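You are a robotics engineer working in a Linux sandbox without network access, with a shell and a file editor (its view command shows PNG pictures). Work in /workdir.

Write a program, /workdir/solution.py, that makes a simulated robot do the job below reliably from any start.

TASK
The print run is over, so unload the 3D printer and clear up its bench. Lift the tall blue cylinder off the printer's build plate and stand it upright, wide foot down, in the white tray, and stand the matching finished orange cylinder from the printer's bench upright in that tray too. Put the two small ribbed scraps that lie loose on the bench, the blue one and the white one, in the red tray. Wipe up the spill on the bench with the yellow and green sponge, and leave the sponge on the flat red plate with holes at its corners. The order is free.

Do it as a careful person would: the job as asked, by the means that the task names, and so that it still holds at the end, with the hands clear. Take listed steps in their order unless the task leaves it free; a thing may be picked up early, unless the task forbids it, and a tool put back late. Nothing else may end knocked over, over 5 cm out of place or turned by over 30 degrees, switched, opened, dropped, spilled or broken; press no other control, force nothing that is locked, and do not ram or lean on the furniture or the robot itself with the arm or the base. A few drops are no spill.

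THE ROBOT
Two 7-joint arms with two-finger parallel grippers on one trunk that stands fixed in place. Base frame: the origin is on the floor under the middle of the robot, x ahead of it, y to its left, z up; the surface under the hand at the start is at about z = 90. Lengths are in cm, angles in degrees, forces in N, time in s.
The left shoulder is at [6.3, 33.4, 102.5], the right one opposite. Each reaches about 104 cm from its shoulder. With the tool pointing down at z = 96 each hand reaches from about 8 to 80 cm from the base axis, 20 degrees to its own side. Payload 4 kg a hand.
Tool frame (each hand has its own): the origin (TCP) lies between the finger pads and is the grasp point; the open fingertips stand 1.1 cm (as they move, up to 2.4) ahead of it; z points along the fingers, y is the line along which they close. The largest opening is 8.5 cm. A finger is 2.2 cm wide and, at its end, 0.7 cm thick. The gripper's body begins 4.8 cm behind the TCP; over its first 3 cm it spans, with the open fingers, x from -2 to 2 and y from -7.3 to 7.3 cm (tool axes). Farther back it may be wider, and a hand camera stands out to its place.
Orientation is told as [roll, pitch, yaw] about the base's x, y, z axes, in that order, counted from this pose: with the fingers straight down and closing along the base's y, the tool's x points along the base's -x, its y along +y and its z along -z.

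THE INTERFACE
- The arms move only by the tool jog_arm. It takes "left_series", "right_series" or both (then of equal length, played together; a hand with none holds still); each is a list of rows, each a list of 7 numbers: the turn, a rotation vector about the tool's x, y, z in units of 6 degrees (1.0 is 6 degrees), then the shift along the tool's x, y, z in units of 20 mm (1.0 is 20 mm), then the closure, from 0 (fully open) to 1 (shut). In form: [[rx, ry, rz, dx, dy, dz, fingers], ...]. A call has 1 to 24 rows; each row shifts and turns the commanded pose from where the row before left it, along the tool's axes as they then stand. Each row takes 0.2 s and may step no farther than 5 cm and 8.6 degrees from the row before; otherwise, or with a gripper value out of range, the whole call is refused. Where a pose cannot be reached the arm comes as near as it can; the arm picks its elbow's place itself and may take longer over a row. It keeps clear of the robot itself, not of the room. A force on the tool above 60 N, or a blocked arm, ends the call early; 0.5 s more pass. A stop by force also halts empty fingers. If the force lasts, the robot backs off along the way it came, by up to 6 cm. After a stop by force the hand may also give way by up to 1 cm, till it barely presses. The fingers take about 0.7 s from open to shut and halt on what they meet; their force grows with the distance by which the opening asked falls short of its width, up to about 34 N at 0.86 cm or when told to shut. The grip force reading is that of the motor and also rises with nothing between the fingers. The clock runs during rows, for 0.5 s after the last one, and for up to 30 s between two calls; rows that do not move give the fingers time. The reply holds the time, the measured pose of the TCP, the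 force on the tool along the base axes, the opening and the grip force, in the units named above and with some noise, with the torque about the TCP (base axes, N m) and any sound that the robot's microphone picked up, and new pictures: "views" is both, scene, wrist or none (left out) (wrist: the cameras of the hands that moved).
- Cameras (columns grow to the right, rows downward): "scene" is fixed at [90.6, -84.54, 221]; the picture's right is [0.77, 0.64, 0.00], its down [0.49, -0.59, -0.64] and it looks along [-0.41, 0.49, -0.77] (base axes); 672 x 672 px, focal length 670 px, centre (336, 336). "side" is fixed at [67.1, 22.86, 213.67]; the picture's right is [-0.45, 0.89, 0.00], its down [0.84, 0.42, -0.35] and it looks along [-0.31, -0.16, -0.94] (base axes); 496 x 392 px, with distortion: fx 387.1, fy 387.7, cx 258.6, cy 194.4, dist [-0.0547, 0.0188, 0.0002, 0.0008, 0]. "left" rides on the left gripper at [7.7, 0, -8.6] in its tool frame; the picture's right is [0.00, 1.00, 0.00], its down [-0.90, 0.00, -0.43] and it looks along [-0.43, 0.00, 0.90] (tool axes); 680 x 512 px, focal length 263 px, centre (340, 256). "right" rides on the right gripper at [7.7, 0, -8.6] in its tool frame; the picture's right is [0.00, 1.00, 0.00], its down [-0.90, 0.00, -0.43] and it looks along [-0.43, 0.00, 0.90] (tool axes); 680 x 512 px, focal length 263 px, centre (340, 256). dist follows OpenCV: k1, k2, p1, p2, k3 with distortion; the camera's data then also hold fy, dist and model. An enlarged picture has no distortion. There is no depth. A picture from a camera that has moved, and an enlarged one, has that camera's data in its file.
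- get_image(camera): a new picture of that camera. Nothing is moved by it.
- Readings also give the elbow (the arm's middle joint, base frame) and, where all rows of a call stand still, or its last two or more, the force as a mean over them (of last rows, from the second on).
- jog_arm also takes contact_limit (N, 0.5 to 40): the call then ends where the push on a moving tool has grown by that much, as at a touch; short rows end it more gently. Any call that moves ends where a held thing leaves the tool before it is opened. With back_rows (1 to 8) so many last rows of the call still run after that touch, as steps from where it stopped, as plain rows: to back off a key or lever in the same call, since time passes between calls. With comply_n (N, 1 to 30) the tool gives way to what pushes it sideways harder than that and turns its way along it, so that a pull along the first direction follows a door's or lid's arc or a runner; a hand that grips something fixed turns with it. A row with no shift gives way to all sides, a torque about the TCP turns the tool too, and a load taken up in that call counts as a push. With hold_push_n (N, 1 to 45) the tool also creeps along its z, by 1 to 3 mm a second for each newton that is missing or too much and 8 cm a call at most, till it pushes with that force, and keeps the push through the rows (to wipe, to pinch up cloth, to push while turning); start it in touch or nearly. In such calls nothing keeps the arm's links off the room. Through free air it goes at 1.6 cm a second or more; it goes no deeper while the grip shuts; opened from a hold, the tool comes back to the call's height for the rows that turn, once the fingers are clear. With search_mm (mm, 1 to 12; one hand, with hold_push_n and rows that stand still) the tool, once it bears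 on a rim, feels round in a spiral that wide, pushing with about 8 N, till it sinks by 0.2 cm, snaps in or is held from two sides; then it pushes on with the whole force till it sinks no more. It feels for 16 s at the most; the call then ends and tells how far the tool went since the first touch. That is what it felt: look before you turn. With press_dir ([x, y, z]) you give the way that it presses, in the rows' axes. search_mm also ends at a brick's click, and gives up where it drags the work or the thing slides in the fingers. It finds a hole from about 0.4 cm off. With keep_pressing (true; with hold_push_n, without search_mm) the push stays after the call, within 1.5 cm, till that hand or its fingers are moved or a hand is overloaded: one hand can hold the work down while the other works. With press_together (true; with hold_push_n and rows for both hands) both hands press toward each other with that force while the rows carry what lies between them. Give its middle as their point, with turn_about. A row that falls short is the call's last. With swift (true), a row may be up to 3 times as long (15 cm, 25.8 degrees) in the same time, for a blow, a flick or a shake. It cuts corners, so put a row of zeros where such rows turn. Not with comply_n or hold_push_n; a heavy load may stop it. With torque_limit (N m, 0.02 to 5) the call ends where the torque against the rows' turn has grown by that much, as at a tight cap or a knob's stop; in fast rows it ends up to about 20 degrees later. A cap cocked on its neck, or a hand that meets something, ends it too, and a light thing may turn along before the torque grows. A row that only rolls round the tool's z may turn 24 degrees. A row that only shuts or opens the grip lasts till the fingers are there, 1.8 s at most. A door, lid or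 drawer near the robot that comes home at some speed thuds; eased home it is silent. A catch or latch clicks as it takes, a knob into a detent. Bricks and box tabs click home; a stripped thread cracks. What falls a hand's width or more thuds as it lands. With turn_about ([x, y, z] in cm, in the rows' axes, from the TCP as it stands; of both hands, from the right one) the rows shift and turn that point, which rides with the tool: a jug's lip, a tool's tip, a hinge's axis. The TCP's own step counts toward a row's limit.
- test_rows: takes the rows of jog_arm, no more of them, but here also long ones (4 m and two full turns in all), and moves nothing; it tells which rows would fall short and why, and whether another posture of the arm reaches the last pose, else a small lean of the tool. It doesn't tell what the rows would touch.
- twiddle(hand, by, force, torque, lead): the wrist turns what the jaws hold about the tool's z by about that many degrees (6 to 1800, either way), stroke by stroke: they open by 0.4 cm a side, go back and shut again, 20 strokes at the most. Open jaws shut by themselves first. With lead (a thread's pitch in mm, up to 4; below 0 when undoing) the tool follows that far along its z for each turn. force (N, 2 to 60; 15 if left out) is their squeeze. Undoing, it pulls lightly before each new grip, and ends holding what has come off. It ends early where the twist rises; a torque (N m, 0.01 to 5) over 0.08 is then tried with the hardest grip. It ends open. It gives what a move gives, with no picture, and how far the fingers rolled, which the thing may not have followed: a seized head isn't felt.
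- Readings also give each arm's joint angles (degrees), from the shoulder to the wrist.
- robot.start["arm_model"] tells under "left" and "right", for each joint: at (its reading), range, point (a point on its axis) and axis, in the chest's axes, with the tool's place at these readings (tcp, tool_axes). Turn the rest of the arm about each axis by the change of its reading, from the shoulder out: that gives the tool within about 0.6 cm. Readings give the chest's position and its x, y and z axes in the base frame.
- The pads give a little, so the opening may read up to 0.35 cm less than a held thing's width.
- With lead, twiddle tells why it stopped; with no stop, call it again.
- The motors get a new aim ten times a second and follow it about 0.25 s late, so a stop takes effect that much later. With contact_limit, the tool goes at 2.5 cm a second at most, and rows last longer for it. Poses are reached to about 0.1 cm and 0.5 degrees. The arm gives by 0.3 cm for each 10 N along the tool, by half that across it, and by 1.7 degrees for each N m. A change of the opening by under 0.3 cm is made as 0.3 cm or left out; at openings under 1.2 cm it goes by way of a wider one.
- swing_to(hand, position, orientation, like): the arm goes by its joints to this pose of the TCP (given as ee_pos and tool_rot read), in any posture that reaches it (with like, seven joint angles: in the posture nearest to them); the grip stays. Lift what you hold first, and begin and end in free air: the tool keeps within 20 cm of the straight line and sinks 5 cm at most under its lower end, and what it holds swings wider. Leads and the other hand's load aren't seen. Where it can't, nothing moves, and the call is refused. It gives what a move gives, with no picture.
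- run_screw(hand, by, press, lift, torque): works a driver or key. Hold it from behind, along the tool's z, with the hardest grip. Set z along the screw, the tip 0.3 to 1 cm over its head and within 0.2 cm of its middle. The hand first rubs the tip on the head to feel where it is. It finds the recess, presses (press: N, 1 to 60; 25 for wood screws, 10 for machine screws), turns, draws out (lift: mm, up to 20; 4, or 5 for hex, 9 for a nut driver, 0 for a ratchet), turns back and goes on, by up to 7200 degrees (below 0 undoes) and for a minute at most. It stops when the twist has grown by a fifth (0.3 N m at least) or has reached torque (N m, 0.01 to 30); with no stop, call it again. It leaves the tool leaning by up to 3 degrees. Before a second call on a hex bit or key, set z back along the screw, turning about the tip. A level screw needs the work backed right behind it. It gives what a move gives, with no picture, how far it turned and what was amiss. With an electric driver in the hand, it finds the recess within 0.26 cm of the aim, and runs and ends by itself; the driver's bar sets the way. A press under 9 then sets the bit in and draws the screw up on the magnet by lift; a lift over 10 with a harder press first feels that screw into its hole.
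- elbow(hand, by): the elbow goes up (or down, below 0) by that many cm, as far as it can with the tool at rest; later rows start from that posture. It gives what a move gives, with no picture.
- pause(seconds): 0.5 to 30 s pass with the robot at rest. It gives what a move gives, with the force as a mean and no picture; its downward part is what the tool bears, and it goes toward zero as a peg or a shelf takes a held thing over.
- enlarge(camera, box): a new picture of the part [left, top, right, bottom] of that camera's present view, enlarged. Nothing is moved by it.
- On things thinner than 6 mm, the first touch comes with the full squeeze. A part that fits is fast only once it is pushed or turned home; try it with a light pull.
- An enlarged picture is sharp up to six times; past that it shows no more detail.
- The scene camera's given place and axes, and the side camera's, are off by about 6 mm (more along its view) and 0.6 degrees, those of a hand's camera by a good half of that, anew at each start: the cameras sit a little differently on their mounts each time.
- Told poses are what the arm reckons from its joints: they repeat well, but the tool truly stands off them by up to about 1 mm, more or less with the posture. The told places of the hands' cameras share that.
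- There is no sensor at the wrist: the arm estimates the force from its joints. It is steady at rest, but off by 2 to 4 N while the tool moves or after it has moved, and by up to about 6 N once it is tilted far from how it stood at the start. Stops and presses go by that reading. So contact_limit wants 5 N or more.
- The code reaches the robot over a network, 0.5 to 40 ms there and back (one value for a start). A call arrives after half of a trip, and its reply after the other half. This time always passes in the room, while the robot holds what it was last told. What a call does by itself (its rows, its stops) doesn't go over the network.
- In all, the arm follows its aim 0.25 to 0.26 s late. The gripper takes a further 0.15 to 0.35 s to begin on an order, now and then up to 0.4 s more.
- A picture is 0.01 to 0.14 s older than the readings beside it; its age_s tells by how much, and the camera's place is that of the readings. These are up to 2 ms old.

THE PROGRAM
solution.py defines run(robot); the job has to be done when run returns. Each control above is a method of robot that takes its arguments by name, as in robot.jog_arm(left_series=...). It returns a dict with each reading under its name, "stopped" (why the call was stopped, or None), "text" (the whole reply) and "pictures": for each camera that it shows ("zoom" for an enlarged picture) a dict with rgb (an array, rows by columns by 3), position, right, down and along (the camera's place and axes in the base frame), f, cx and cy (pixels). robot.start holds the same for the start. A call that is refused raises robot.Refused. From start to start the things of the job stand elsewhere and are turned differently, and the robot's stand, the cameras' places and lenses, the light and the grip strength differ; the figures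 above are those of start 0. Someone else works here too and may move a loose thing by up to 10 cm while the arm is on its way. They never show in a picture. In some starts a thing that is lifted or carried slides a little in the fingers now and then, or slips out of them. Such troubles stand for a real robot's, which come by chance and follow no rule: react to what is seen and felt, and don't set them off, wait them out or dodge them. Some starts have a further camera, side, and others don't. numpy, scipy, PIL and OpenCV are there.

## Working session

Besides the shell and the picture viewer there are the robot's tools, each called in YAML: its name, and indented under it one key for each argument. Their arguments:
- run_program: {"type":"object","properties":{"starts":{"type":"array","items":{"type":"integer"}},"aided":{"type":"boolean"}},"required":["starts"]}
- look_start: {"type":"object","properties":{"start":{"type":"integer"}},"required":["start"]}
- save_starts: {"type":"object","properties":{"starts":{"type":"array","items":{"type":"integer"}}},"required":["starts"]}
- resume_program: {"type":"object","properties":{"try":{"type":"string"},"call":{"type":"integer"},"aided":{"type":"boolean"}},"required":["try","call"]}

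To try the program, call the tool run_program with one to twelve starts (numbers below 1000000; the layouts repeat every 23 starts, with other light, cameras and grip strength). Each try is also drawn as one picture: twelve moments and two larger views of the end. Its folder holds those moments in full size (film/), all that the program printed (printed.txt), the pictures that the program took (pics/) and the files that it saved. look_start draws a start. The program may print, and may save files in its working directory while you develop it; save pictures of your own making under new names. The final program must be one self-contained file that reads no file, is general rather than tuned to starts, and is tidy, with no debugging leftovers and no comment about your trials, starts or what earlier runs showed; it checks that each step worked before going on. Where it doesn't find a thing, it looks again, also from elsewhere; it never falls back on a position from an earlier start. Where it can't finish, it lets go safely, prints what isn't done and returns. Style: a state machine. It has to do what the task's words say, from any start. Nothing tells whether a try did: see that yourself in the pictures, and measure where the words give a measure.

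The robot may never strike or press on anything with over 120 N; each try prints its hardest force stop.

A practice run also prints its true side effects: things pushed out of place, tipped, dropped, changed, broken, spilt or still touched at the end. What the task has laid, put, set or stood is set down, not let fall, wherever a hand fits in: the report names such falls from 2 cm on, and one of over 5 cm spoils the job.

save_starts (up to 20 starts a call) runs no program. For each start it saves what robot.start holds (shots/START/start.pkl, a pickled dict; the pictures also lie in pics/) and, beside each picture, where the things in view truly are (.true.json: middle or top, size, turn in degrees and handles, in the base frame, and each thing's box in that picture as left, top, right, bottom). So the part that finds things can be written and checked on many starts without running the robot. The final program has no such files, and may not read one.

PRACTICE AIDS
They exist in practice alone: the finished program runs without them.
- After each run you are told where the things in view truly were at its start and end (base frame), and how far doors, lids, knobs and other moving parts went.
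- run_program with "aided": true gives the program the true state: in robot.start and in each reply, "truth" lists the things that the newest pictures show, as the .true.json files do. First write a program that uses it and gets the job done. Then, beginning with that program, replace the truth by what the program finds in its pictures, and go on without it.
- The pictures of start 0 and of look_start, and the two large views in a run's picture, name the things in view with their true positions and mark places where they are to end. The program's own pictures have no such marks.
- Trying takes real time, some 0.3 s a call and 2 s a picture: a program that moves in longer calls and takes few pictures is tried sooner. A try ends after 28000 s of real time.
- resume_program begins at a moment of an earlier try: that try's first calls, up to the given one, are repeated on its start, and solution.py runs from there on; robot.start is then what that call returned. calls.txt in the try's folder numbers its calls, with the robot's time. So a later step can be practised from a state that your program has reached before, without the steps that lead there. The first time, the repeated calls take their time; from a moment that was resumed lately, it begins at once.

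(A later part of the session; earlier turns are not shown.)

```bash
cd /workdir && grep -v "UNTWIST\|clutter\|litter\|in hand" runs/039_start318/log.txt | awk '/== FIND blue cyl/{f=1} f' | cut -c1-200 | head -90; cat src/5_plans.py
```

```text
== FIND blue cylinder call 142 cpu 11
 look 145_right [28, -58, 122, 49, 0, 0] w 2.97 j [-3, 6, 53, 71, -5, 106, -125]
  find white tray [ 25.59 -58.52  90.  ] yaw 154 | []
 look 148_right [48, -49, 120, 81, 66, 24] w 2.97 j [2, 1, 65, 117, -76, 75, -66]
  find blue cylinder [ 78.34 -37.09  99.3 ] yaw 0 | [(0.97)]
== REACH blue cylinder call 148 cpu 12
  fingers 7.0 6.95 z 119.51
  LEVEL True right [6, 23, -14, 138, 145, 72, 16]
  grasp right [ 78.05 -37.02 109.8  340.78  83.45 -20.81] open 7.0 room 0.95 0.8s
== GRIP blue cylinder call 157 cpu 12
 look 158_right [61, -33, 110, 328, 83, -21] w 6.95 j [6, 23, -14, 138, 145, 72, 16]
  find blue cylinder [ 78.75 -37.31  99.3 ] yaw 0 | [(0.95)]
 look 160_right [72, -36, 110, 338, 83, -21] w 6.95 j [0, 30, -11, 120, 153, 61, 18]
  find blue cylinder [ 78.28 -37.22  99.3 ] yaw 0 | [(0.93)]
  feel left 0.07 [ 77.96 -37.14 109.74]
  fingers 0 3.04 z 109.76
== CARRY blue cylinder call 166 cpu 12
  place ([31.3, -59.3, 100.8, 242.7, -34.7, -78.9], 2.33, 1.0) 0.4s
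 look 171_right [31, -59, 107, 243, -34, -79] w 3.04 j [5, 34, 3, 119, 64, 96, 25]
== SET_DOWN blue cylinder call 171 cpu 13
  feel left 0.1 [ 31.37 -59.23 102.02]
  stop row 14 (right hand): the force on the tool changed by as much as [ 31.33 -59.28 100.85] w 3.04
  feel left 1.51 [ 31.33 -59.28 100.85]
  fingers 6.0 6.05 z 100.85
== CHECK blue cylinder call 175 cpu 13
 look 180_right [28, -60, 122, 231, 0, 0] w 6.05 j [-29, 5, 26, 70, -2, 105, 53]
  find blue cylinder [ 31.32 -59.53  90.38] yaw 0 | [(0.94)]
== CHOOSE blue cylinder call 180 cpu 13
== FIND orange cylinder call 180 cpu 13
 look 183_right [23, -59, 122, 237, 0, 0] w 6.05 j [-30, 0, 26, 74, 0, 106, 57]
  find white tray [ 26.06 -58.42  90.  ] yaw 153 | []
 look 186_right [11, -79, 120, 232, 11, -10] w 6.05 j [-61, 16, 46, 66, -25, 96, 61]
  find orange cylinder [ 17.89 -84.88  90.  ] yaw 0 | [(0.71), (0.71), (0.38)]
== REACH orange cylinder call 186 cpu 14
  fingers 7.5 7.52 z 119.76
  grasp right [ 17.89 -84.88 100.6  227.44   0.     0.  ] open 7.5 room 3.0 0.6s
== GRIP orange cylinder call 189 cpu 15
 look 190_right [18, -85, 110, 227, 0, 0] w 7.52 j [-58, 34, 41, 55, -22, 97, 62]
  find orange cylinder [ 18.16 -85.09  90.  ] yaw 0 | [(0.86)]
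 look 192_right [18, -85, 107, 227, 0, 0] w 7.52 j [-57, 35, 41, 60, -22, 92, 62]
  find orange cylinder [ 18.19 -85.11  90.  ] yaw 0 | [(0.89)]
  feel left 0.03 [ 18.18 -85.12 100.63]
  fingers 0 3.08 z 100.61
  INWARD [ 18.19 -85.11 102.1 ] [ 25.02 -85.11 102.1 ]
== CARRY orange cylinder call 199 cpu 15
  place ([21.2, -56.0, 101.0, 217.3, 0.4, -0.1], 2.67, 0.0) 0.2s
 look 202_right [21, -56, 107, 217, 1, 0] w 3.08 j [-19, -7, 34, 107, 4, 78, 32]
  find white tray [ 24.18 -57.68  90.  ] yaw 153 | [(0.94), (0.98)]
== CARRY orange cylinder call 202 cpu 15
  place ([19.3, -55.2, 101.0, 219.9, 0.4, -0.1], 2.67, 0.0) 0.2s
 look 205_right [19, -55, 107, 220, 1, 0] w 3.08 j [-19, -10, 34, 109, 5, 79, 32]
  find white tray None | [(0.94), (0.98)]
 look 208_right [16, -55, 122, 226, 0, 0] w 3.08 j [-19, -12, 33, 82, 7, 108, 34]
  find white tray None | []
 look 211_right [16, -55, 122, 226, 0, 0] w 3.08 j [-19, -12, 33, 83, 7, 107, 34]
  find white tray None | []
 look 214_right [20, -42, 120, 194, 7, -19] w 3.08 j [-7, -28, -3, 100, 17, 99, 28]
  find white tray [ 26.03 -58.34  90.  ] yaw 153 | []
 look 217_right [19, -53, 122, 196, 0, 0] w 3.08 j [-26, -10, 22, 82, 4, 107, 9]
  find white tray [ 25.78 -58.35  90.  ] yaw 153 | []
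== CARRY orange cylinder call 217 cpu 17
  place ([20.9, -55.8, 101.0, 197.5, 0.3, -0.3], 2.72, 0.0) 0.2s
 look 220_right [21, -56, 107, 198, 0, 0] w 3.08 j [-27, -7, 26, 107, 3, 79, 13]
  find white tray None | [(0.95), (0.99)]
 look 223_right [19, -53, 122, 197, 0, 0] w 3.08 j [-26, -11, 23, 82, 4, 108, 10]
  find white tray [ 25.92 -58.56  90.  ] yaw 154 | []
== CARRY orange cylinder call 223 cpu 18
  place ([21.0, -56.2, 101.0, 197.8, 0.3, -0.3], 2.75, 0.0) 0.2s
 look 226_right [21, -56, 107, 198, 0, 0] w 3.08 j [-27, -6, 27, 106, 3, 79, 14]
  find white tray None | [(0.95), (0.99)]
 look 229_right [19, -53, 122, 197, 0, 0] w 3.08 j [-25, -10, 23, 82, 4, 107, 10]
  find white tray [ 25.74 -58.38  90.  ] yaw 153 | []
== CARRY orange cylinder call 229 cpu 19
  place ([20.9, -55.9, 101.0, 197.7, 0.3, -0.3], 2.73, 0.0) 0.2s
 look 232_right [21, -56, 107, 198, 0, 0] w 3.08 j [-27, -7, 27, 107, 3, 79, 13]
  find white tray None | [(0.95), (0.99)]
 look 235_right [19, -53, 122, 197, 0, 0] w 3.08 j [-25, -11, 24, 82, 4, 107, 9]
  find white tray [ 25.63 -58.4   90.  ] yaw 154 | []
== CARRY orange cylinder call 235 cpu 20
  place ([20.7, -56.0, 101.0, 198.1, 0.3, -0.3], 2.74, 0.0) 0.2s
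 look 238_right [21, -56, 107, 198, 0, 0] w 3.08 j [-26, -7, 28, 107, 3, 79, 14]
  find white tray None | [(0.95), (0.99)]
 look 241_right [19, -53, 122, 197, 0, 0] w 3.08 j [-25, -11, 24, 82, 5, 108, 9]
  find white tray [ 25.63 -58.36  90.  ] yaw 154 | []
== CARRY orange cylinder call 241 cpu 21
  place ([20.7, -56.0, 101.0, 198.0, 0.3, -0.3], 2.74, 0.0) 0.2s
 look 244_right [21, -56, 107, 198, 0, 0] w 3.08 j [-26, -7, 28, 107, 3, 79, 14]
  find white tray None | [(0.95), (0.99)]
 look 247_right [19, -53, 122, 197, 0, 0] w 3.08 j [-24, -11, 24, 82, 5, 107, 9]
  find white tray [ 25.64 -58.45  90.  ] yaw 154 | []
# ---------------------------------------------------------------------------- ways to look, grasp, wipe and set down

CAMERA_IN_TOOL = np.array([7.7, 0.0, -8.6])
SPONGE_SQUEEZED, SPONGE_LET_GO, CYLINDER_LET_GO = 4.9, 7.6, 6.0


def landmarks(thing):
    """A few points of a thing that a view of it should show."""
    if thing.name == SPILL:
        return thing.outline
    if thing.name in CYLINDERS:
        return thing.pose.outward([3 * UP, CYLINDER_HEIGHT * UP])
    length, width, height = SIZE[thing.name]
    return thing.pose.outward(lattice((-0.5, 0, 0.5), (-0.5, 0, 0.5), [1]) * (length, width, height))


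def viewpoints(arm, points, distance, blocks, pitches=(0, 18, -15, 35)):
    """Poses from which the camera shows the points above the fingers, with little in between."""
    target = points.mean(0)
    sight = unit((0.03 if arm.held else -0.14, 0, 1))
    for yaw, pitch, roll in itertools.product(range(0, 360, 20), pitches, (0, 20, -20)):
        axes = attitude(yaw, pitch * heading(yaw) + roll * heading(yaw + 90))
        camera = target - distance * axes @ sight
        pose = Pose(camera - axes @ CAMERA_IN_TOOL, axes)
        hidden = hidden_share(camera, points, blocks)
        way = np.linalg.norm(pose.origin - arm.tool.origin)
        yield Plan(pose, np.zeros(3), arm.width, 8 * hidden + (abs(pitch - pitches[0]) + abs(roll)) / 25 + way / 100)


def distinct_plans(plans, count):
    """The first few plans that differ from each other in the tool's attitude."""
    kept = []
    for plan in itertools.islice(plans, 40):
        if all(angle_between(plan.pose.axes, other.pose.axes) > 12 for other in kept):
            kept.append(plan)
        if len(kept) == count:
            break
    return kept


def scrap_grasps(scrap):
    """Pinch the scrap low with the fingertips, leaning away from whatever stands near."""
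    for yaw, pitch in itertools.product(range(0, 360, 10), (0, 10, -10, 20, -20, 30, -30)):
        closing, axes = heading(yaw + 90), attitude(yaw, pitch * heading(yaw))
        across = (scrap.outline - scrap.pose.origin) @ closing
        width = max(float(np.ptp(across)), 2.0)
        pad = lattice(np.linspace(-1, 1, 9), [0], fingertip(2.0) - np.linspace(0, 1, 5)) @ axes.T
        bite = pad[pad[:, 2] < pad[:, 2].min() + 0.7].mean(0)
        origin = scrap.pose.origin + closing * (across.min() + across.max()) / 2 - bite
        origin[2] = scrap.pose.origin[2] + 0.23 - pad[:, 2].min()
        askew = abs((yaw - scrap.yaw + 90) % 180 - 90)
        cost = abs(pitch) / 15 + min(askew, 110 - askew) / 70
        for spare, offset in itertools.product((1.0, 0.7, 0.45), (0, 0.4, -0.4)):
            for way_in in (7 * axes[:, 2], -7 * UP) if pitch else (-7 * UP,):
                yield Plan(Pose(origin + offset * heading(yaw), axes), way_in, width + 2 * spare,
                           cost + 2.5 * (1 - spare) + 1.5 * abs(offset))


def scrap_presses(scrap, way):
    """Set the shut fingertips on top of the scrap, to draw it that way."""
    tips = lattice((-1, 0, 1), (-0.6, 0, 0.6), [fingertip(0)])
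    for yaw, pitch, roll in itertools.product(range(0, 360, 15), (0, 12, -12, 24, -24), (0, 12, -12, 24, -24)):
        axes = attitude(yaw, pitch * heading(yaw) + roll * heading(yaw + 90))
        turned = tips @ axes.T
        lowest = turned[turned[:, 2] < turned[:, 2].min() + 0.05].mean(0)
        for offset, way_in in itertools.product((0, 0.35, 0.7, 1.0), (5 * axes[:, 2], -5 * UP)):
            top = scrap.pose.outward(SIZE[scrap.name][2] * UP) + offset * unit(way)
            yield Plan(Pose(top - lowest, axes), way_in, 0.0, abs(pitch) / 30 + abs(roll) / 16 + 3 * offset ** 2)


def sponge_grasps(sponge):
    """Take the sponge by its long sides, from straight above if the arm can."""
    for half_turn, pitch, roll in itertools.product((0, 180), (0, 12, -12, 24, -24), (0, 8, -8, 15, -15)):
        axes = attitude(sponge.yaw + half_turn, pitch * heading(sponge.yaw) + roll * heading(sponge.yaw + 90))
        for offset, opening in itertools.product((0, 1, -1, 2, -2), (FULLY_OPEN, 7.6, 7.0)):
            pose = Pose(sponge.pose.outward((offset, 0, 2.0 + abs(roll) / 50)) - axes[:, 2], axes)
            cost = 0.6 * abs(offset) + 0.5 * (FULLY_OPEN - opening) + abs(pitch) / 10 + abs(roll) / 5
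            yield Plan(pose, 9 * axes[:, 2], opening, cost)


def standing_cylinder_grasps(cylinder):
    """Take the stem from above."""
    for yaw, pitch, opening in itertools.product(range(0, 360, 15), (0, 12, -12), (7.5, 6.0, 5.0)):
        axes = attitude(yaw, pitch * heading(yaw))
        pose = Pose(cylinder.pose.outward((CYLINDER_HEIGHT - 3.0) * UP), axes)
        yield Plan(pose, -9.5 * UP, opening, abs(pitch) / 10 + 0.5 * (7.5 - opening))


def printer_grasps(cylinder, printer):
    """Reach in level under the gantry, camera below, and take the stem from the side."""
    for yaw, slant, inside in itertools.product(range(-24, 25, 2), (0, 0.5, 1), (-5.5, 0, 4, 8, 10)):
        depth = max(cylinder.pose.origin[0] - (printer.pose.origin[0] + PRINTER_FRONT + inside), 7)
        axes = attitude(yaw, 86 * heading(yaw))
        pose = Pose(cylinder.pose.origin + 10.5 * UP - 0.3 * heading(yaw), axes)
        way_in = heading(slant * yaw)
        yield Plan(pose, way_in * depth / way_in[0], 7.0, abs(yaw) / 20 + 0.3 * (1 - slant) + (inside + 5.5) / 6)


def fallen_cylinder_grasps(cylinder):
    """Take the stem with the fingers leaning toward the foot, so that less of a turn stands it up."""
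    stem = bearing(cylinder.pose.axes[:, 2])
    for half_turn, pitch, height, opening in itertools.product((0, 180), (45, 30, 15, 0), (10.5, 9.0), (6.5, 5.2)):
        axes = attitude(stem + half_turn, -pitch * heading(stem))
        origin = cylinder.pose.outward(height * UP) - 0.8 * axes[:, 2]
        lowest = (hand_cloud(3.0) @ axes.T)[:, 2].min()
        origin[2] = max(origin[2], BENCH + TRAY_FLOOR + 0.1 - lowest)
        cost = (45 - pitch) / 30 + 0.3 * (10.5 - height) + 0.4 * (6.5 - opening)
        yield Plan(Pose(origin, axes), -8 * UP, opening, cost)


def loose_set_downs(held, places, opening):
    """Any attitude will do, as long as the thing is let go just over one of the places, each (point, cost)."""
    cloud = np.vstack([held.skin(), hand_cloud(2.0)])
    for yaw, pitch in itertools.product(range(0, 360, 20), (0, 15, -15, 30, -30)):
        axes = attitude(yaw, pitch * heading(yaw))
        lowest = axes @ held.middle * (1, 1, 0) + ((cloud @ axes.T)[:, 2].min() - 0.2) * UP
        tilt = np.degrees(np.arccos(min(1, (axes @ held.pose.axes)[2, 2])))
        for point, cost in places:
            yield Plan(Pose(point - lowest, axes), -4.1 * UP, opening, cost + tilt / 40 + abs(pitch) / 60)


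def upright_set_downs(held, places, rise, opening):
    """Tool poses that stand the held thing at one of the places, each given as (origin, yaw, cost)."""
    back = held.pose.inverse()
    for origin, yaw, cost in places:
        yield Plan(Pose(origin, spin(yaw)) @ back, -rise * UP, opening, cost)


def tray_places(tray, other):
    """Places for a cylinder, toward an end of the white tray and well away from the other cylinder."""
    for x, y in itertools.product((5.5, -5.5, 4.0, -4.0, 6.3, -6.3, 2, -2), (0, 1.5, -1.5)):
        origin = tray.pose.outward((x, y, TRAY_FLOOR))
        if all(np.linalg.norm((origin - thing.pose.origin)[:2]) > 7.5 for thing in other):
            for yaw in range(0, 360, 10):
                yield origin, yaw, 0.3 * abs(abs(x) - 5.5) + 0.2 * abs(y)


def wiping_lanes(arm, stain, blocks):
    """Straight strokes across the sponge's width that sweep over all of the stain: [(from, to), ...]."""
    length, width, _ = SIZE[SPONGE]
    back, cloud = arm.held.pose.inverse(), arm.cloud()
    cloud = cloud[cloud[:, 2] > -9.5]
    middle, now = stain.mean(0), arm.present_stance()[3]
    best = (np.inf, [])
    for yaw in range(0, 360, 15):
        frame = Pose(middle, spin(yaw))
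        local = frame.inward(stain)
        steps = np.arange(local[:, 1].min() - 2, local[:, 1].max() + 2.1, 0.5)
        first, last = local[:, 0].min(), local[:, 0].max()
        lanes = []
        for offset in np.arange(first + 1, last + 0.5, 1.0) if last - first > 2 else (0, 1.5, -1.5):
            poses = [Pose(frame.outward((offset, step, 0)), frame.axes) @ back for step in steps]
            if min(arm.slack(poses[0]), arm.slack(poses[-1])) < 4:
                continue
            free = clearance(np.array([pose.outward(cloud) for pose in poses]), blocks, 1) > 0.7
            runs, count = ndimage.label(free)
            if count:
                run = np.flatnonzero(runs == np.bincount(runs)[1:].argmax() + 1)
                rubbed = (np.abs(local[:, 1:2] - steps[run]) < width / 2).sum(1) * 0.5
                rubbed *= np.clip(length / 2 - np.abs(local[:, 0] - offset), 0, 1)
                lanes.append((rubbed, (poses[run[0]], poses[run[-1]])))
        wanting, chosen = np.full(len(stain), 4.0), []
        while lanes and len(chosen) < 4:
            rubbed, ends = max(lanes, key=lambda lane: np.minimum(lane[0], wanting).sum())
            if np.minimum(rubbed, wanting).sum() < 1:
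                break
            wanting, chosen = np.maximum(wanting - rubbed, 0), chosen + [ends]
        if chosen:
            cost = 20 * np.mean(wanting ** 2) + 0.2 * len(chosen) + abs(arm.stance(chosen[0][0])[3] - now) / 300
            best = min(best, (cost, chosen), key=lambda pair: pair[0])
    return best[1]
```

```bash
cd /workdir && cat src/6_job.py
```

```text
# ---------------------------------------------------------------------------- the job

CHORES = {WHITE_SCRAP: RED_TRAY, BLUE_SCRAP: RED_TRAY, SPONGE: PLATE,
          BLUE_CYLINDER: WHITE_TRAY, ORANGE_CYLINDER: WHITE_TRAY}
MOST_TRIES, MOST_WIPES, MOST_INSPECTIONS = 9, 6, 3
LOOK_FROM = {WHITE_TRAY: 38, RED_TRAY: 32, PLATE: 31, SPONGE: 29, SPILL: 31, BLUE_SCRAP: 28, WHITE_SCRAP: 28,
             BLUE_CYLINDER: 32, ORANGE_CYLINDER: 32}
WIDTH_HELD = {SPONGE: (4.0, 6.5), **dict.fromkeys(CYLINDERS, (2.6, 3.5)), **dict.fromkeys(SCRAPS, (0.4, 3.4))}
UNKNOWN_ROOM = [Block(np.array([100.0, 0.0]), 0, (48, 200), 0, 200), Block(np.array([60.0, 0.0]), 0, (45, 200), 0, 106)]


class State(Enum):
    SURVEY = auto()
    CHOOSE = auto()
    FIND = auto()
    REACH = auto()
    DRAW_OUT = auto()
    GRIP = auto()
    WIPE = auto()
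    CARRY = auto()
    SET_DOWN = auto()
    CHECK = auto()
    RECOVER = auto()
    GIVE_UP = auto()
    INSPECT = auto()
    FINISH = auto()
    END = auto()


class Job:
    """The state machine: each state is the method of its name, and gives the next state."""

    def __init__(self, robot):
        self.arms = [Arm(robot, hand) for hand in ("right", "left")]
        self.first_views = {arm: View(robot.start["pictures"][arm.hand], arm.tool, arm.width)
                            for arm in self.arms if arm.hand in robot.start["pictures"]}
        self.bench = Bench()
        self.arm, self.name, self.plan = self.arms[0], None, None
        self.done, self.slipped, self.tries = set(), set(), Counter()
        self.wiped = False

    def run(self):
        state = State.SURVEY
        while state is not State.END:
            try:
                state = getattr(self, state.name.lower())()
            except TROUBLES as trouble:
                print(f"{state.name.lower()} ({self.name}): {trouble}")
                state = State.END if state is State.FINISH else State.RECOVER
        self.report()

    # -- states

    def survey(self):
        """Look over the bench with both hands, find the printer, then the rest."""
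        self.tries[State.SURVEY] += 1
        inner_first = sorted(self.arms, key=lambda arm: arm.side * arm.tool.origin[1])
        views = [view for arm in inner_first for view in self.look_around(arm)]
        if not self.find_the_printer(views):
            raise Setback("the printer is nowhere to be seen")
        for name in (RED_TRAY, SPONGE, PLATE, WHITE_TRAY, *CYLINDERS, SPILL, *SCRAPS):
            self.bench.locate(name, views)
        for view in views:
            self.bench.note_ground(view)
        return State.CHOOSE

    def choose(self):
        """Take the chores in turn; one that keeps failing waits till the others have been tried."""
        waiting = [name for name in CHORES if name not in self.done and self.tries[name] < MOST_TRIES]
        if not waiting:
            return State.INSPECT
        self.name = min(waiting, key=lambda name: self.tries[name] // 3)
        return State.FIND

    def find(self):
        """Look closely at where the thing is to go, and then at the thing."""
        needs_wiping = self.name == SPONGE and not self.wiped and self.tries[SPILL] == 0
        if needs_wiping and not self.sight(SPILL):
            self.tries[SPILL] = MOST_WIPES
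        for name in (CHORES[self.name], self.name):
            if not self.sight(name):
                self.tries[self.name] += 2
                raise Setback(f"the {name} is nowhere to be seen")
        fell_there = self.name in self.slipped and self.tries[self.name] < 4
        if self.in_place(self.name) and not self.wants_wiping() and not fell_there:
            self.done.add(self.name)
            return State.CHOOSE
        return State.REACH

    def reach(self):
        """Choose the arm and the grasp, and bring the hand to the start of its way in."""
        thing = self.bench.things[self.name]
        blocks = self.bench.blocks(self.name) + [MAST]
        may_be_drawn = self.name in SCRAPS and thing.pose.origin[2] == BENCH and self.tries[State.DRAW_OUT] < 3
        least, plenty = (0.1, 0.8) if self.name in SCRAPS or self.in_printer(thing) else (0.25, 1.5)
        grasps = list(self.grasps(thing))
        options = []
        for arm in self.arms:
            for plan in distinct_plans(arm.ranked(grasps, blocks, least + 0.2 * may_be_drawn, plenty), 3):
                cost = plan.cost + self.outlook(arm.imagined(plan, thing)) + self.stretch(arm, thing.middle) / 25
                options.append((cost, arm, plan))
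        for _, arm, plan in sorted(options, key=lambda option: option[0]):
            self.take_turn(arm)
            arm.fingers(plan.opening)
            if self.reach_level(arm, plan) if self.in_printer(thing) else self.approach(arm, plan):
                return State.GRIP
        if may_be_drawn:
            return State.DRAW_OUT
        raise Setback("there is no clear way to grasp it")

    def draw_out(self):
        """Slide a scrap that lies too tight for a grasp into the open, under the shut fingertips."""
        self.tries[State.DRAW_OUT] += 1
        scrap, blocks = self.bench.things[self.name], self.bench.blocks(self.name) + [MAST]
        ways, least = self.bench.ways_into_the_open(scrap)[:3], 0.35 - 0.2 * self.tries[State.DRAW_OUT]
        for way, arm in itertools.product(ways, sorted(self.arms, key=lambda arm: self.stretch(arm, scrap.middle))):
            for plan in itertools.islice(arm.ranked(scrap_presses(scrap, way), blocks, least, 0.8), 8):
                stroke = Plan(plan.pose, -way, 0.0, 0.0)
                if arm.slack(stroke.hover) > 0 and arm.room(stroke, blocks, least, 1) >= least:
                    self.take_turn(arm)
                    arm.fingers(0)
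                    if self.approach(arm, plan):
                        self.drag(arm, plan, way)
                        scrap.pose = scrap.pose.shifted(way)
                        return State.FIND
        raise Setback("there is no clear way to grasp it or to draw it out")

    def grip(self):
        """Go in, watching that the thing is still there, close the fingers and lift."""
        arm, plan = self.arm, self.plan
        thing = self.bench.things[self.name]
        arm.way_out = [plan.hover]
        self.follow_thing(thing)
        if self.name in CYLINDERS:
            arm.slide(plan.pose.shifted(-6.2 * unit(plan.way_in)), contact_limit=10)
            self.follow_thing(thing)
        arm.slide(plan.pose.shifted(-1.5 * unit(plan.way_in)), contact_limit=8)
        if arm.feel(plan.pose, 0.3, 7) > 0.35:
            raise Setback("the hand met something on its way in")
        gently = np.arange(plan.opening - 0.7, 1.3, -0.7) if self.name in SCRAPS else ()
        arm.fingers(SPONGE_SQUEEZED if self.name == SPONGE else 0, by_way_of=gently)
        arm.held = pinched(self.bench.things.pop(self.name), arm.tool)
        if not self.width_fits(arm):
            raise Setback(f"the fingers closed to {arm.width} cm")
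        arm.way_out = self.way_up(arm, plan, thing)
        arm.back_out()
        if not self.holds(arm):
            raise Setback("it is not in the hand")
        return State.WIPE if self.wants_wiping() else State.CARRY

    def wipe(self):
        """Rub the sponge over what is left of the spill, then look whether it is gone."""
        arm, spill = self.arm, self.bench.things[SPILL]
        self.tries[SPILL] += 1
        stain = points_within(grown_outline(spill.outline, 0.7), 0.7)
        for start, end in wiping_lanes(arm, stain, self.obstacles(arm)):
            self.stroke(arm, start, end)
        view = self.look_at([arm], spill.outline, max(22, 3 * np.ptp(spill.outline, axis=0).max()))
        if view is None:
            raise Setback("there is no place to see the spill from")
        self.wiped = self.is_clean(view)
        return State.WIPE if self.wants_wiping() else State.CARRY

    def carry(self):
        """Bring the thing over its place, and see that this place has not moved meanwhile."""
        arm, goal = self.arm, self.bench.things[CHORES[self.name]]
        if abs(arm.joints[2]) > 90:
            self.park(arm)
        giving_up = self.tries[self.name] >= MOST_TRIES
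        if not any(self.bring_to(arm, self.ways_down(arm, only_resting)) for only_resting in (giving_up, True)):
            raise Setback("there is no clear place to set it down")
        view = self.look(arm)
        if goal.depth_in(arm.load().middle) < 0 or view.sees(goal.skin()).mean() < 0.5:
            return State.SET_DOWN
        seen = self.bench.locate(goal.name, [view])
        if seen is None and not self.sight(goal.name, [arm]):
            raise Setback(f"the {goal.name} is nowhere to be seen")
        if seen is None or moved(goal, seen) > 1.2:
            self.tries[self.name] += 0.5
            return State.CARRY
        return State.SET_DOWN

    def set_down(self):
        """Lower the thing till it bears on what is below, let go and rise clear of it."""
        arm, plan = self.arm, self.plan
        arm.way_out = [plan.hover]
        load = Thing(self.name, plan.pose @ arm.held.pose)
        floor = self.bench.floor_at(load.middle, self.name)
        rest = plan.pose if self.name in SCRAPS else plan.pose.shifted((floor - load.skin()[:, 2].min()) * UP)
        overshoot = 0.0 if self.name in SCRAPS else 1.5
        left = arm.feel(rest.shifted(1.2 * UP), 1.0, 7)
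        early = left + 1.2 if left > 0.3 else arm.feel(rest.shifted(-overshoot * UP), 0.12, 5.5) - overshoot
        if early > 1.1:
            raise Setback(f"it met something {early:.1f} cm above its place")
        self.let_go(arm, plan.opening)
        self.slipped.discard(self.name)
        return State.CHECK

    def check(self):
        """Look at what was set down."""
        if self.sight(self.name) and self.in_place(self.name) and not self.wants_wiping():
            self.done.add(self.name)
        else:
            self.tries[self.name] += 1
        return State.CHOOSE

    def recover(self):
        """After a setback: see whether the hand still holds the thing, and get back into the open."""
        for arm in self.arms:
            arm.settle()
        if self.name is None:
            return State.SURVEY if self.tries[State.SURVEY] < 3 else State.FINISH
        arm = self.arm
        self.tries[self.name] += 1
        if self.plan is not None:
            arm.failures.append(self.plan)
        if self.tries[self.name] > MOST_TRIES + 3:
            return State.FINISH if arm.held is None else State.GIVE_UP
        if arm.held is not None and not self.holds(arm):
            self.bench.note_drop(arm.load())
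            arm.held = None
            self.slipped.add(self.name)
            arm.fingers(CYLINDER_LET_GO if self.name in CYLINDERS else max(arm.width, 0.5))
            if self.name in CYLINDERS and arm.tool.axes[2, 2] < -0.9:
                arm.way_out = [self.above(arm, self.bench.things[self.name])]
        way_out, arm.way_out = arm.way_out, []
        for pose in way_out:
            arm.slide(pose)
        if arm.drooping:
            self.straighten(arm)
        if arm.held is None:
            return State.CHOOSE
        return State.WIPE if self.wants_wiping() else State.CARRY

    def give_up(self):
        """Lower a thing that can't be brought anywhere till it bears, and let go of it there."""
        arm = self.arm
        with suppress(Setback):
            arm.feel(arm.tool.shifted((BENCH - 1.5 - arm.load().skin()[:, 2].min()) * UP), 0.3, 6)
        self.let_go(arm, min(arm.width + 2.5, FULLY_OPEN))
        return State.CHOOSE

    def inspect(self):
        """See that everything is still where it was put, and reopen any chore that does not hold."""
        self.tries[State.INSPECT] += 1
        before = set(self.done)
        for goal in (WHITE_TRAY, RED_TRAY, PLATE):
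            names = [name for name in before if CHORES[name] == goal]
            view = self.look_closely(goal, self.arms) if names else None
            for name in names:
                found = view is not None and self.bench.locate(name, [view]) is not None
                if not (found and self.in_place(name)):
                    self.done.discard(name)
        for spill in self.bench.known(SPILL) if self.wiped else ():
            view = self.look_at(self.arms, spill.outline, LOOK_FROM[SPILL])
            if view is not None and not self.is_clean(view):
                self.wiped = False
                self.done.discard(SPONGE)
        again = self.done != before and self.tries[State.INSPECT] < MOST_INSPECTIONS
        return State.CHOOSE if again else State.FINISH

    def finish(self):
        """Take both hands clear."""
        for arm in (self.arm, self.other(self.arm)):
            self.park(arm)
        return State.END

    def report(self):
        missing = [f"the {name} is not {'on' if goal == PLATE else 'in'} the {goal}"
                   for name, goal in CHORES.items() if name not in self.done]
        missing += [] if self.wiped else ["the spill is not wiped up"]
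        print("Not done: " + "; ".join(missing) + "." if missing else "The job is done.")

    # -- getting about

    def other(self, arm):
        return self.arms[1 - self.arms.index(arm)]

    def obstacles(self, arm):
        room = [] if PRINTER in self.bench.things else UNKNOWN_ROOM
        return self.bench.blocks() + room + self.other(arm).blocks() + [MAST]

    @staticmethod
    def stretch(arm, point):
        return float(np.linalg.norm((point - arm.shoulder)[:2]))

    def go(self, arm, pose, onward=()):
        """Travel to the pose; a load stays over the bench if there is such a way."""
        for least_x in (-np.inf,) if arm.held is None else (self.bench.safe_x, -np.inf):
            poses = arm.route(pose, self.obstacles(arm), onward, least_x)
            if poses is not None:
                arm.travel(poses)
                return True
        return False

    def approach(self, arm, plan, by=None):
        """Take up the plan and go to the start of its way in, directly or by a straight last stretch."""
        self.plan = plan
        if by is None:
            return self.go(arm, plan.hover, [plan.pose])
        if not self.go(arm, by, [plan.hover, plan.pose]):
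            return False
        arm.slide(plan.hover)
        return True

    def reach_level(self, arm, plan):
        """A level hand is only handy in the arm's plain posture, so take that up on the way."""
        if not self.go(arm, arm.threshold(plan.hover)):
            return False
        if not arm.regular or abs(arm.joints[2]) > 25:
            arm.untwist()
        return arm.regular and self.approach(arm, plan) and arm.regular

    def park(self, arm):
        """Take a hand out to its own side, where there is room to untwist the arm."""
        if arm.twisted or arm.side * arm.tool.origin[1] < 50 or arm.tool.origin[2] < 120:
            twist = np.clip(arm.present_stance()[3], 35, 325)
            stances = (np.array([x, arm.side * y, 124, twist, 0, 0]) for x, y in ((23, 58), (32, 54)))
< truncated lines 320-322 >
...isted:
            arm.untwist(ahead=42)

    def straighten(self, arm):
        """Take a hand whose elbow has sunk up into free air, and swing the arm to its plain posture there."""
        _, y, _, twist, _, _ = arm.present_stance()
        for x, outward in itertools.product((30, 25), (0, 15, 30)):
            stance = np.array([x, y + arm.side * outward, 126, np.clip(twist, 35, 325), 0, 0])
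            poses = arm.route(arm.pose_of(stance), self.obstacles(arm))
            if poses is not None:
                arm.move(poses)
                arm.untwist()
                return

    def take_turn(self, arm):
        """Make this the working arm, with the other one out of its way."""
        for idle in self.arms:
            if idle.held is None and (idle is not arm or idle.twisted):
                self.park(idle)
        self.arm = arm

    # -- looking

    def look(self, arm):
        """A picture from the hand; what it holds is measured anew and then left out of account."""
        view = arm.look()
        if arm.held is not None:
            if arm.held.name not in SCRAPS:
                seen = find_in_hand(view, arm.load())
                if seen is not None:
                    arm.take_load(seen)
            view.hide(arm.load())
        return view

    def look_around(self, arm):
        """Pictures of the middle of the bench and of this arm's side; they also calibrate its camera."""
        views = []
        for x, y, yaw in ((35, 14, 0), (33, 45, 45), (30, 58, 85)):
            if self.go(arm, Pose(np.array([x, arm.side * y, 125.0]), attitude(arm.side * yaw))):
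                views.append(arm.look())
        if not views:
            raise Setback("the hand cannot get over the bench")
        arm.mount = mount_error(views + [view for owner, view in self.first_views.items() if owner is arm])
        for view in views:
            view.correct(arm.mount)
        return views

    def find_the_printer(self, views):
        """Find the printer's buttons, looking along the bench if need be, and then look at them closely."""
        found = self.bench.locate(PRINTER, views)
        for y in (-20, -45, -65, 10, 35):
            if found is None:
                view = self.look_at(self.arms, np.array([[62.0, y, PRINT_BUTTON[2]]]), 48, (45, 35, 55))
                found = view and self.bench.locate(PRINTER, [view])
        if found is None:
            return False
        buttons = found.pose.outward(PRINT_BUTTON + lattice([-2], (0, -6), [0]))
        view = self.look_at(self.arms, buttons, 27, (40, 30, 50))
        if view is not None:
            self.bench.locate(PRINTER, [view])
        return True

    def look_at(self, arms, points, distance, pitches=(0, 18, -15, 35), but=None):
        """A view of the points from the nearest of these arms that can get one, or None."""
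        sights = self.bench.blocks(but)
        room = self.bench.blocks() + [MAST] + ([] if PRINTER in self.bench.things else UNKNOWN_ROOM)
        for arm in sorted(arms, key=lambda arm: self.stretch(arm, points.mean(0)) - 14 * (arm is self.arm)):
            plans = arm.ranked(viewpoints(arm, points, distance, sights, pitches), room, 2.0, 3.5)
            for plan in itertools.islice(plans, 4):
                self.take_turn(arm)
                if self.approach(arm, plan):
                    return self.look(arm)
        return None

    def look_closely(self, name, arms):
        """Look at where the thing was last seen; gives the view if it shows the thing."""
        for _ in range(2):
            old = self.bench.things[name]
            if self.in_printer(old):
                view = self.look_at(arms, old.skin()[::7], 44, (62, 55, 70), but=name)
            else:
                view = self.look_at(arms, landmarks(old), LOOK_FROM[name], but=name)
            if view is None:
                return None
            self.bench.note_moves(view, but=[name])
            new = self.bench.locate(name, [view])
            if new is None:
                return None
            self.bench.note_ground(view)
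            for tray in self.bench.known(RED_TRAY):
                if name in (RED_TRAY, *SCRAPS) and tray.depth_in(new.middle) > 0:
                    self.bench.litter = find_litter(view, tray, [new] if name in SCRAPS else [])
            if np.linalg.norm(new.middle - old.middle) < 5:
                break
        return view

    def sight(self, name, arms=None):
        """Get a close look at the thing, searching the bench for it if it is not where it was."""
        arms, printer = arms or self.arms, self.bench.things[PRINTER].pose.origin
        if name == BLUE_CYLINDER and name not in self.bench.things:
            self.bench.things[name] = flat_thing(name, *printer[:2], 0, BUILD_PLATE)
        places = [thing.middle * (1, 1, 0) for thing in self.bench.known(name)]
        if places and self.look_closely(name, arms):
            return True
        grid = [printer + (x, y, 0) for x in (-25, -46) for y in (-12, 12, -38, 38, -64)]
        grid.sort(key=lambda point: np.linalg.norm(point - (places or [printer])[0]))
        for place in [place for place in places if self.bench.in_work_area(place)] + grid:
            view = self.look_at(arms, place + lattice((-2, 2), (-2, 2), [BENCH + 0.5]), 40)
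            if view is not None:
                self.bench.note_moves(view, but=[name])
                if self.bench.locate(name, [view]) and self.look_closely(name, arms):
                    return True
        return False

    def follow_thing(self, thing):
        """Look once more at the thing about to be grasped, and aim at where it is now."""
        arm, plan = self.arm, self.plan
        view, old = self.look(arm), self.bench.things[thing.name]
        blocks = self.bench.blocks(thing.name)
        in_sight = thing.name not in SCRAPS or hidden_share(view.camera.origin, landmarks(old), blocks) < 0.1
        new = self.bench.find(thing.name, [view])
        if new is None and not in_sight:
            return
        if new is None:
            raise Setback("it is no longer there")
        if self.in_printer(new):
            sight = unit((new.middle - view.camera.origin) * (1, 1, 0))
            doubt = 0.4 + 0.003 * np.linalg.norm(new.middle - view.camera.origin) ** 2
            error = np.clip((new.middle - old.middle) @ sight, -doubt, doubt) if doubt > 1.5 else 0
            new = Thing(new.name, new.pose.shifted(-error * sight))
        if moved(old, new) > (1.3 if in_sight and not self.in_printer(new) else 2.0):
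            self.bench.things[thing.name] = new
            raise Setback("it has been moved")
        aimed = Plan(plan.pose.shifted(new.middle - old.middle), plan.way_in, plan.opening, plan.cost)
        if in_sight and arm.room(aimed, blocks, 0, 1) > min(0.3, arm.room(plan, blocks, 0, 1) - 0.05):
            self.bench.things[thing.name], plan.pose = new, aimed.pose

    def is_clean(self, view):
        remains, seen = spill_remains(view, self.bench.things[SPILL])
        return seen > 0.9 and len(remains) < 2

    # -- judging

    def wants_wiping(self):
        return self.name == SPONGE and not self.wiped and self.tries[SPILL] < MOST_WIPES

    @staticmethod
    def in_printer(thing):
        return thing.name in CYLINDERS and thing.upright and thing.pose.origin[2] > BUILD_PLATE - 1

    def in_place(self, name):
        thing, goal = self.bench.things[name], self.bench.things[CHORES[name]]
        if name in CYLINDERS:
            return thing.upright and goal.depth_in(thing.pose.origin) > FOOT_RADIUS + TRAY_WALL - 0.4
        return goal.depth_in(thing.middle) > (3.0 if name == SPONGE else TRAY_WALL + 0.3)

    @staticmethod
    def width_fits(arm):
        low, high = WIDTH_HELD[arm.held.name]
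        return low < arm.width < high

    def holds(self, arm):
        """Rigid things show by the opening; the sponge has to be seen between the fingers."""
        arm.settle()
        if not self.width_fits(arm) or arm.held.name != SPONGE:
            return self.width_fits(arm)
        seen = find_in_hand(arm.look(), arm.load())
        if seen is not None:
            arm.take_load(seen)
        return seen is not None

    # -- handling

    def grasps(self, thing):
        if thing.name in SCRAPS:
            return scrap_grasps(thing)
        if thing.name == SPONGE:
            return sponge_grasps(thing)
        if self.in_printer(thing):
            return printer_grasps(thing, self.bench.things[PRINTER])
        return standing_cylinder_grasps(thing) if thing.upright else fallen_cylinder_grasps(thing)

    def way_up(self, arm, plan, thing):
        """Poses that lift the grasped thing no higher than need be; one at the bench's edge is taken in from there."""
        if self.in_printer(thing):
            return [arm.tool.shifted(0.8 * UP), plan.hover.shifted(0.8 * UP)]
        if thing.name in SCRAPS and self.bench.things[RED_TRAY].depth_in(thing.middle) > 0:
            return [plan.pose.shifted(-0.62 * plan.way_in)]
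        lift = 2.6 * UP if thing.name in CYLINDERS and thing.upright else -plan.way_in
        inward = (self.bench.safe_x - thing.middle[0]) * heading(0)
        low = plan.pose.shifted(inward + 1.5 * UP)
        legs = [Plan(low, way, arm.width, 0.0) for way in (inward, 1.5 * UP - lift)]
        if inward[0] > 2 and len(list(arm.ranked(legs, self.obstacles(arm), 1.0, 1.0))) == len(legs):
            return [legs[0].hover, low, legs[1].hover]
        return [plan.pose.shifted(lift)]

    def set_downs(self, arm):
        """Ways to put the held thing in its place."""
        held, goal = arm.held, self.bench.things[CHORES[self.name]]
        if held.name in SCRAPS:
            spots = lattice(np.arange(-3.6, 3.7, 1.2), np.arange(-2.4, 2.5, 1.2), [TRAY_FLOOR])
            places = [(goal.pose.outward(spot), 0.15 * np.linalg.norm(spot)) for spot in spots]
            return loose_set_downs(held, places, min(arm.width, 3.2) + 1.2)
        if held.name == SPONGE:
            top = goal.pose.outward(SIZE[PLATE][2] * UP)
            places = [(top, goal.yaw + half_turn + askew, abs(askew) / 5)
                      for half_turn in (0, 180) for askew in (0, 10, -10, 20, -20)]
            return upright_set_downs(held, places, 4.0, SPONGE_LET_GO)
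        others = [thing for thing in self.bench.known(*CYLINDERS) if thing.name != held.name]
        return upright_set_downs(held, tray_places(goal, others), 6.5, CYLINDER_LET_GO)

    def resting_places(self, arm):
        """Ways to put the held thing on a bare part of the bench, where it can be grasped anew."""
        goal = self.bench.things[CHORES[self.name]]
        places = [(spot, 10 + (np.linalg.norm(spot - goal.middle) + np.linalg.norm(spot - arm.tool.origin)) / 40)
                  for spot in self.bench.bare_spots(2.5 if self.name in SCRAPS else 5.5)]
        nearest = sorted(places, key=lambda place: place[1])[:20]
        if self.name in SCRAPS:
            return loose_set_downs(arm.held, nearest, arm.width + 1.5)
        opening = SPONGE_LET_GO if self.name == SPONGE else CYLINDER_LET_GO
        turned = [(spot, yaw, cost) for spot, cost in places for yaw in range(0, 360, 12)]
        return itertools.chain(upright_set_downs(arm.held, turned, 5.0, opening),
                               loose_set_downs(arm.held, [(spot, cost + 30) for spot, cost in nearest], opening))

    def ways_down(self, arm, only_resting=False):
        """The ways to put the held thing down, the best first."""
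        plans = itertools.chain(self.resting_places(arm), () if only_resting else self.set_downs(arm))
        blocks = self.bench.blocks(self.name, *[PLATE] * (self.name == SPONGE)) + [MAST]
        return arm.ranked(plans, blocks, *((0.15, 0.8) if self.name in SCRAPS else (0.7, 2.0)))

    def outlook(self, arm):
        """The cost of all that this arm still has to do with what it holds."""
        cost = min((plan.cost for plan in itertools.islice(self.ways_down(arm), 1)), default=50)
        if self.wants_wiping():
            places = [(self.bench.things[SPILL].middle, yaw, 0) for yaw in range(0, 360, 30)]
            cost += 20 * all(arm.slack(plan.pose) < 12 for plan in upright_set_downs(arm.held, places, 0, 0))
        return cost

    def bring_to(self, arm, plans):
        return any(self.approach(arm, plan, entry) for plan in itertools.islice(plans, 5)
                   for entry in (*self.low_entries(arm, plan), None))

    def low_entries(self, arm, plan):
        """Poses beside the tray from which a scrap comes in just over the rim, so that it can't fall far."""
        if self.name not in SCRAPS or np.linalg.norm(plan.hover.origin - arm.tool.origin) < 10:
            return []
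        stretches = [Plan(plan.hover, 13 * heading(yaw), arm.width, 0.0) for yaw in range(0, 360, 20)]
        for stretch in stretches:
            stretch.cost = np.linalg.norm(stretch.hover.origin - arm.tool.origin) / 5
        return [stretch.hover for stretch in itertools.islice(arm.ranked(stretches, self.obstacles(arm), 0.6, 1.0), 3)]

    def let_go(self, arm, opening):
        """Open the fingers and rise till they are above the thing."""
        thing = arm.load()
        arm.held = None
        arm.fingers(opening)
        self.bench.note_drop(thing)
        arm.way_out = [self.above(arm, thing)]
        arm.back_out()

    @staticmethod
    def above(arm, thing):
        """The tool's pose once it has risen till the fingers are clear of the thing."""
        rise = max(thing.skin()[:, 2].max(), BENCH + 3.5) + 3.0 - arm.tool.outward(fingertip(arm.width) * UP)[2]
        return arm.tool.shifted(max(rise, 0) * UP)

    @staticmethod
    def drag(arm, plan, way):
        """Come down on the scrap, draw it that way under a light push, and lift off."""
        arm.way_out = [plan.hover]
        arm.slide(plan.pose.shifted(-1.0 * unit(plan.way_in)), contact_limit=8)
        if arm.feel(plan.pose.shifted(-0.5 * UP), 0.15, 5) > 1.0:
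            raise Setback("the hand met something on its way in")
        arm.follow(arm.line(arm.tool.shifted(way), 0.5), hold_push_n=5)
        arm.way_out = [arm.tool.shifted(-plan.way_in)]
        arm.back_out()

    def stroke(self, arm, start, end):
        """Press the sponge on the bench at one end of a lane, and rub to the other end and back."""
        if not self.go(arm, start.shifted(3.0 * UP)):
            return
        arm.way_out = [arm.tool]
        arm.slide(start.shifted(1.0 * UP), contact_limit=7)
        arm.feel(start.shifted(-0.7 * UP), 0.15, 5)
        for target in (end, start):
            arm.way_out = [Pose(((start.origin + end.origin) / 2) + 3.0 * UP, start.axes)]
            level = target.shifted((arm.tool.origin[2] - target.origin[2]) * UP)
            arm.slide(level, 1.0, hold_push_n=6)
        arm.way_out = [start.shifted(3.0 * UP)]
        arm.back_out()


def run(robot):
    Job(robot).run()
```

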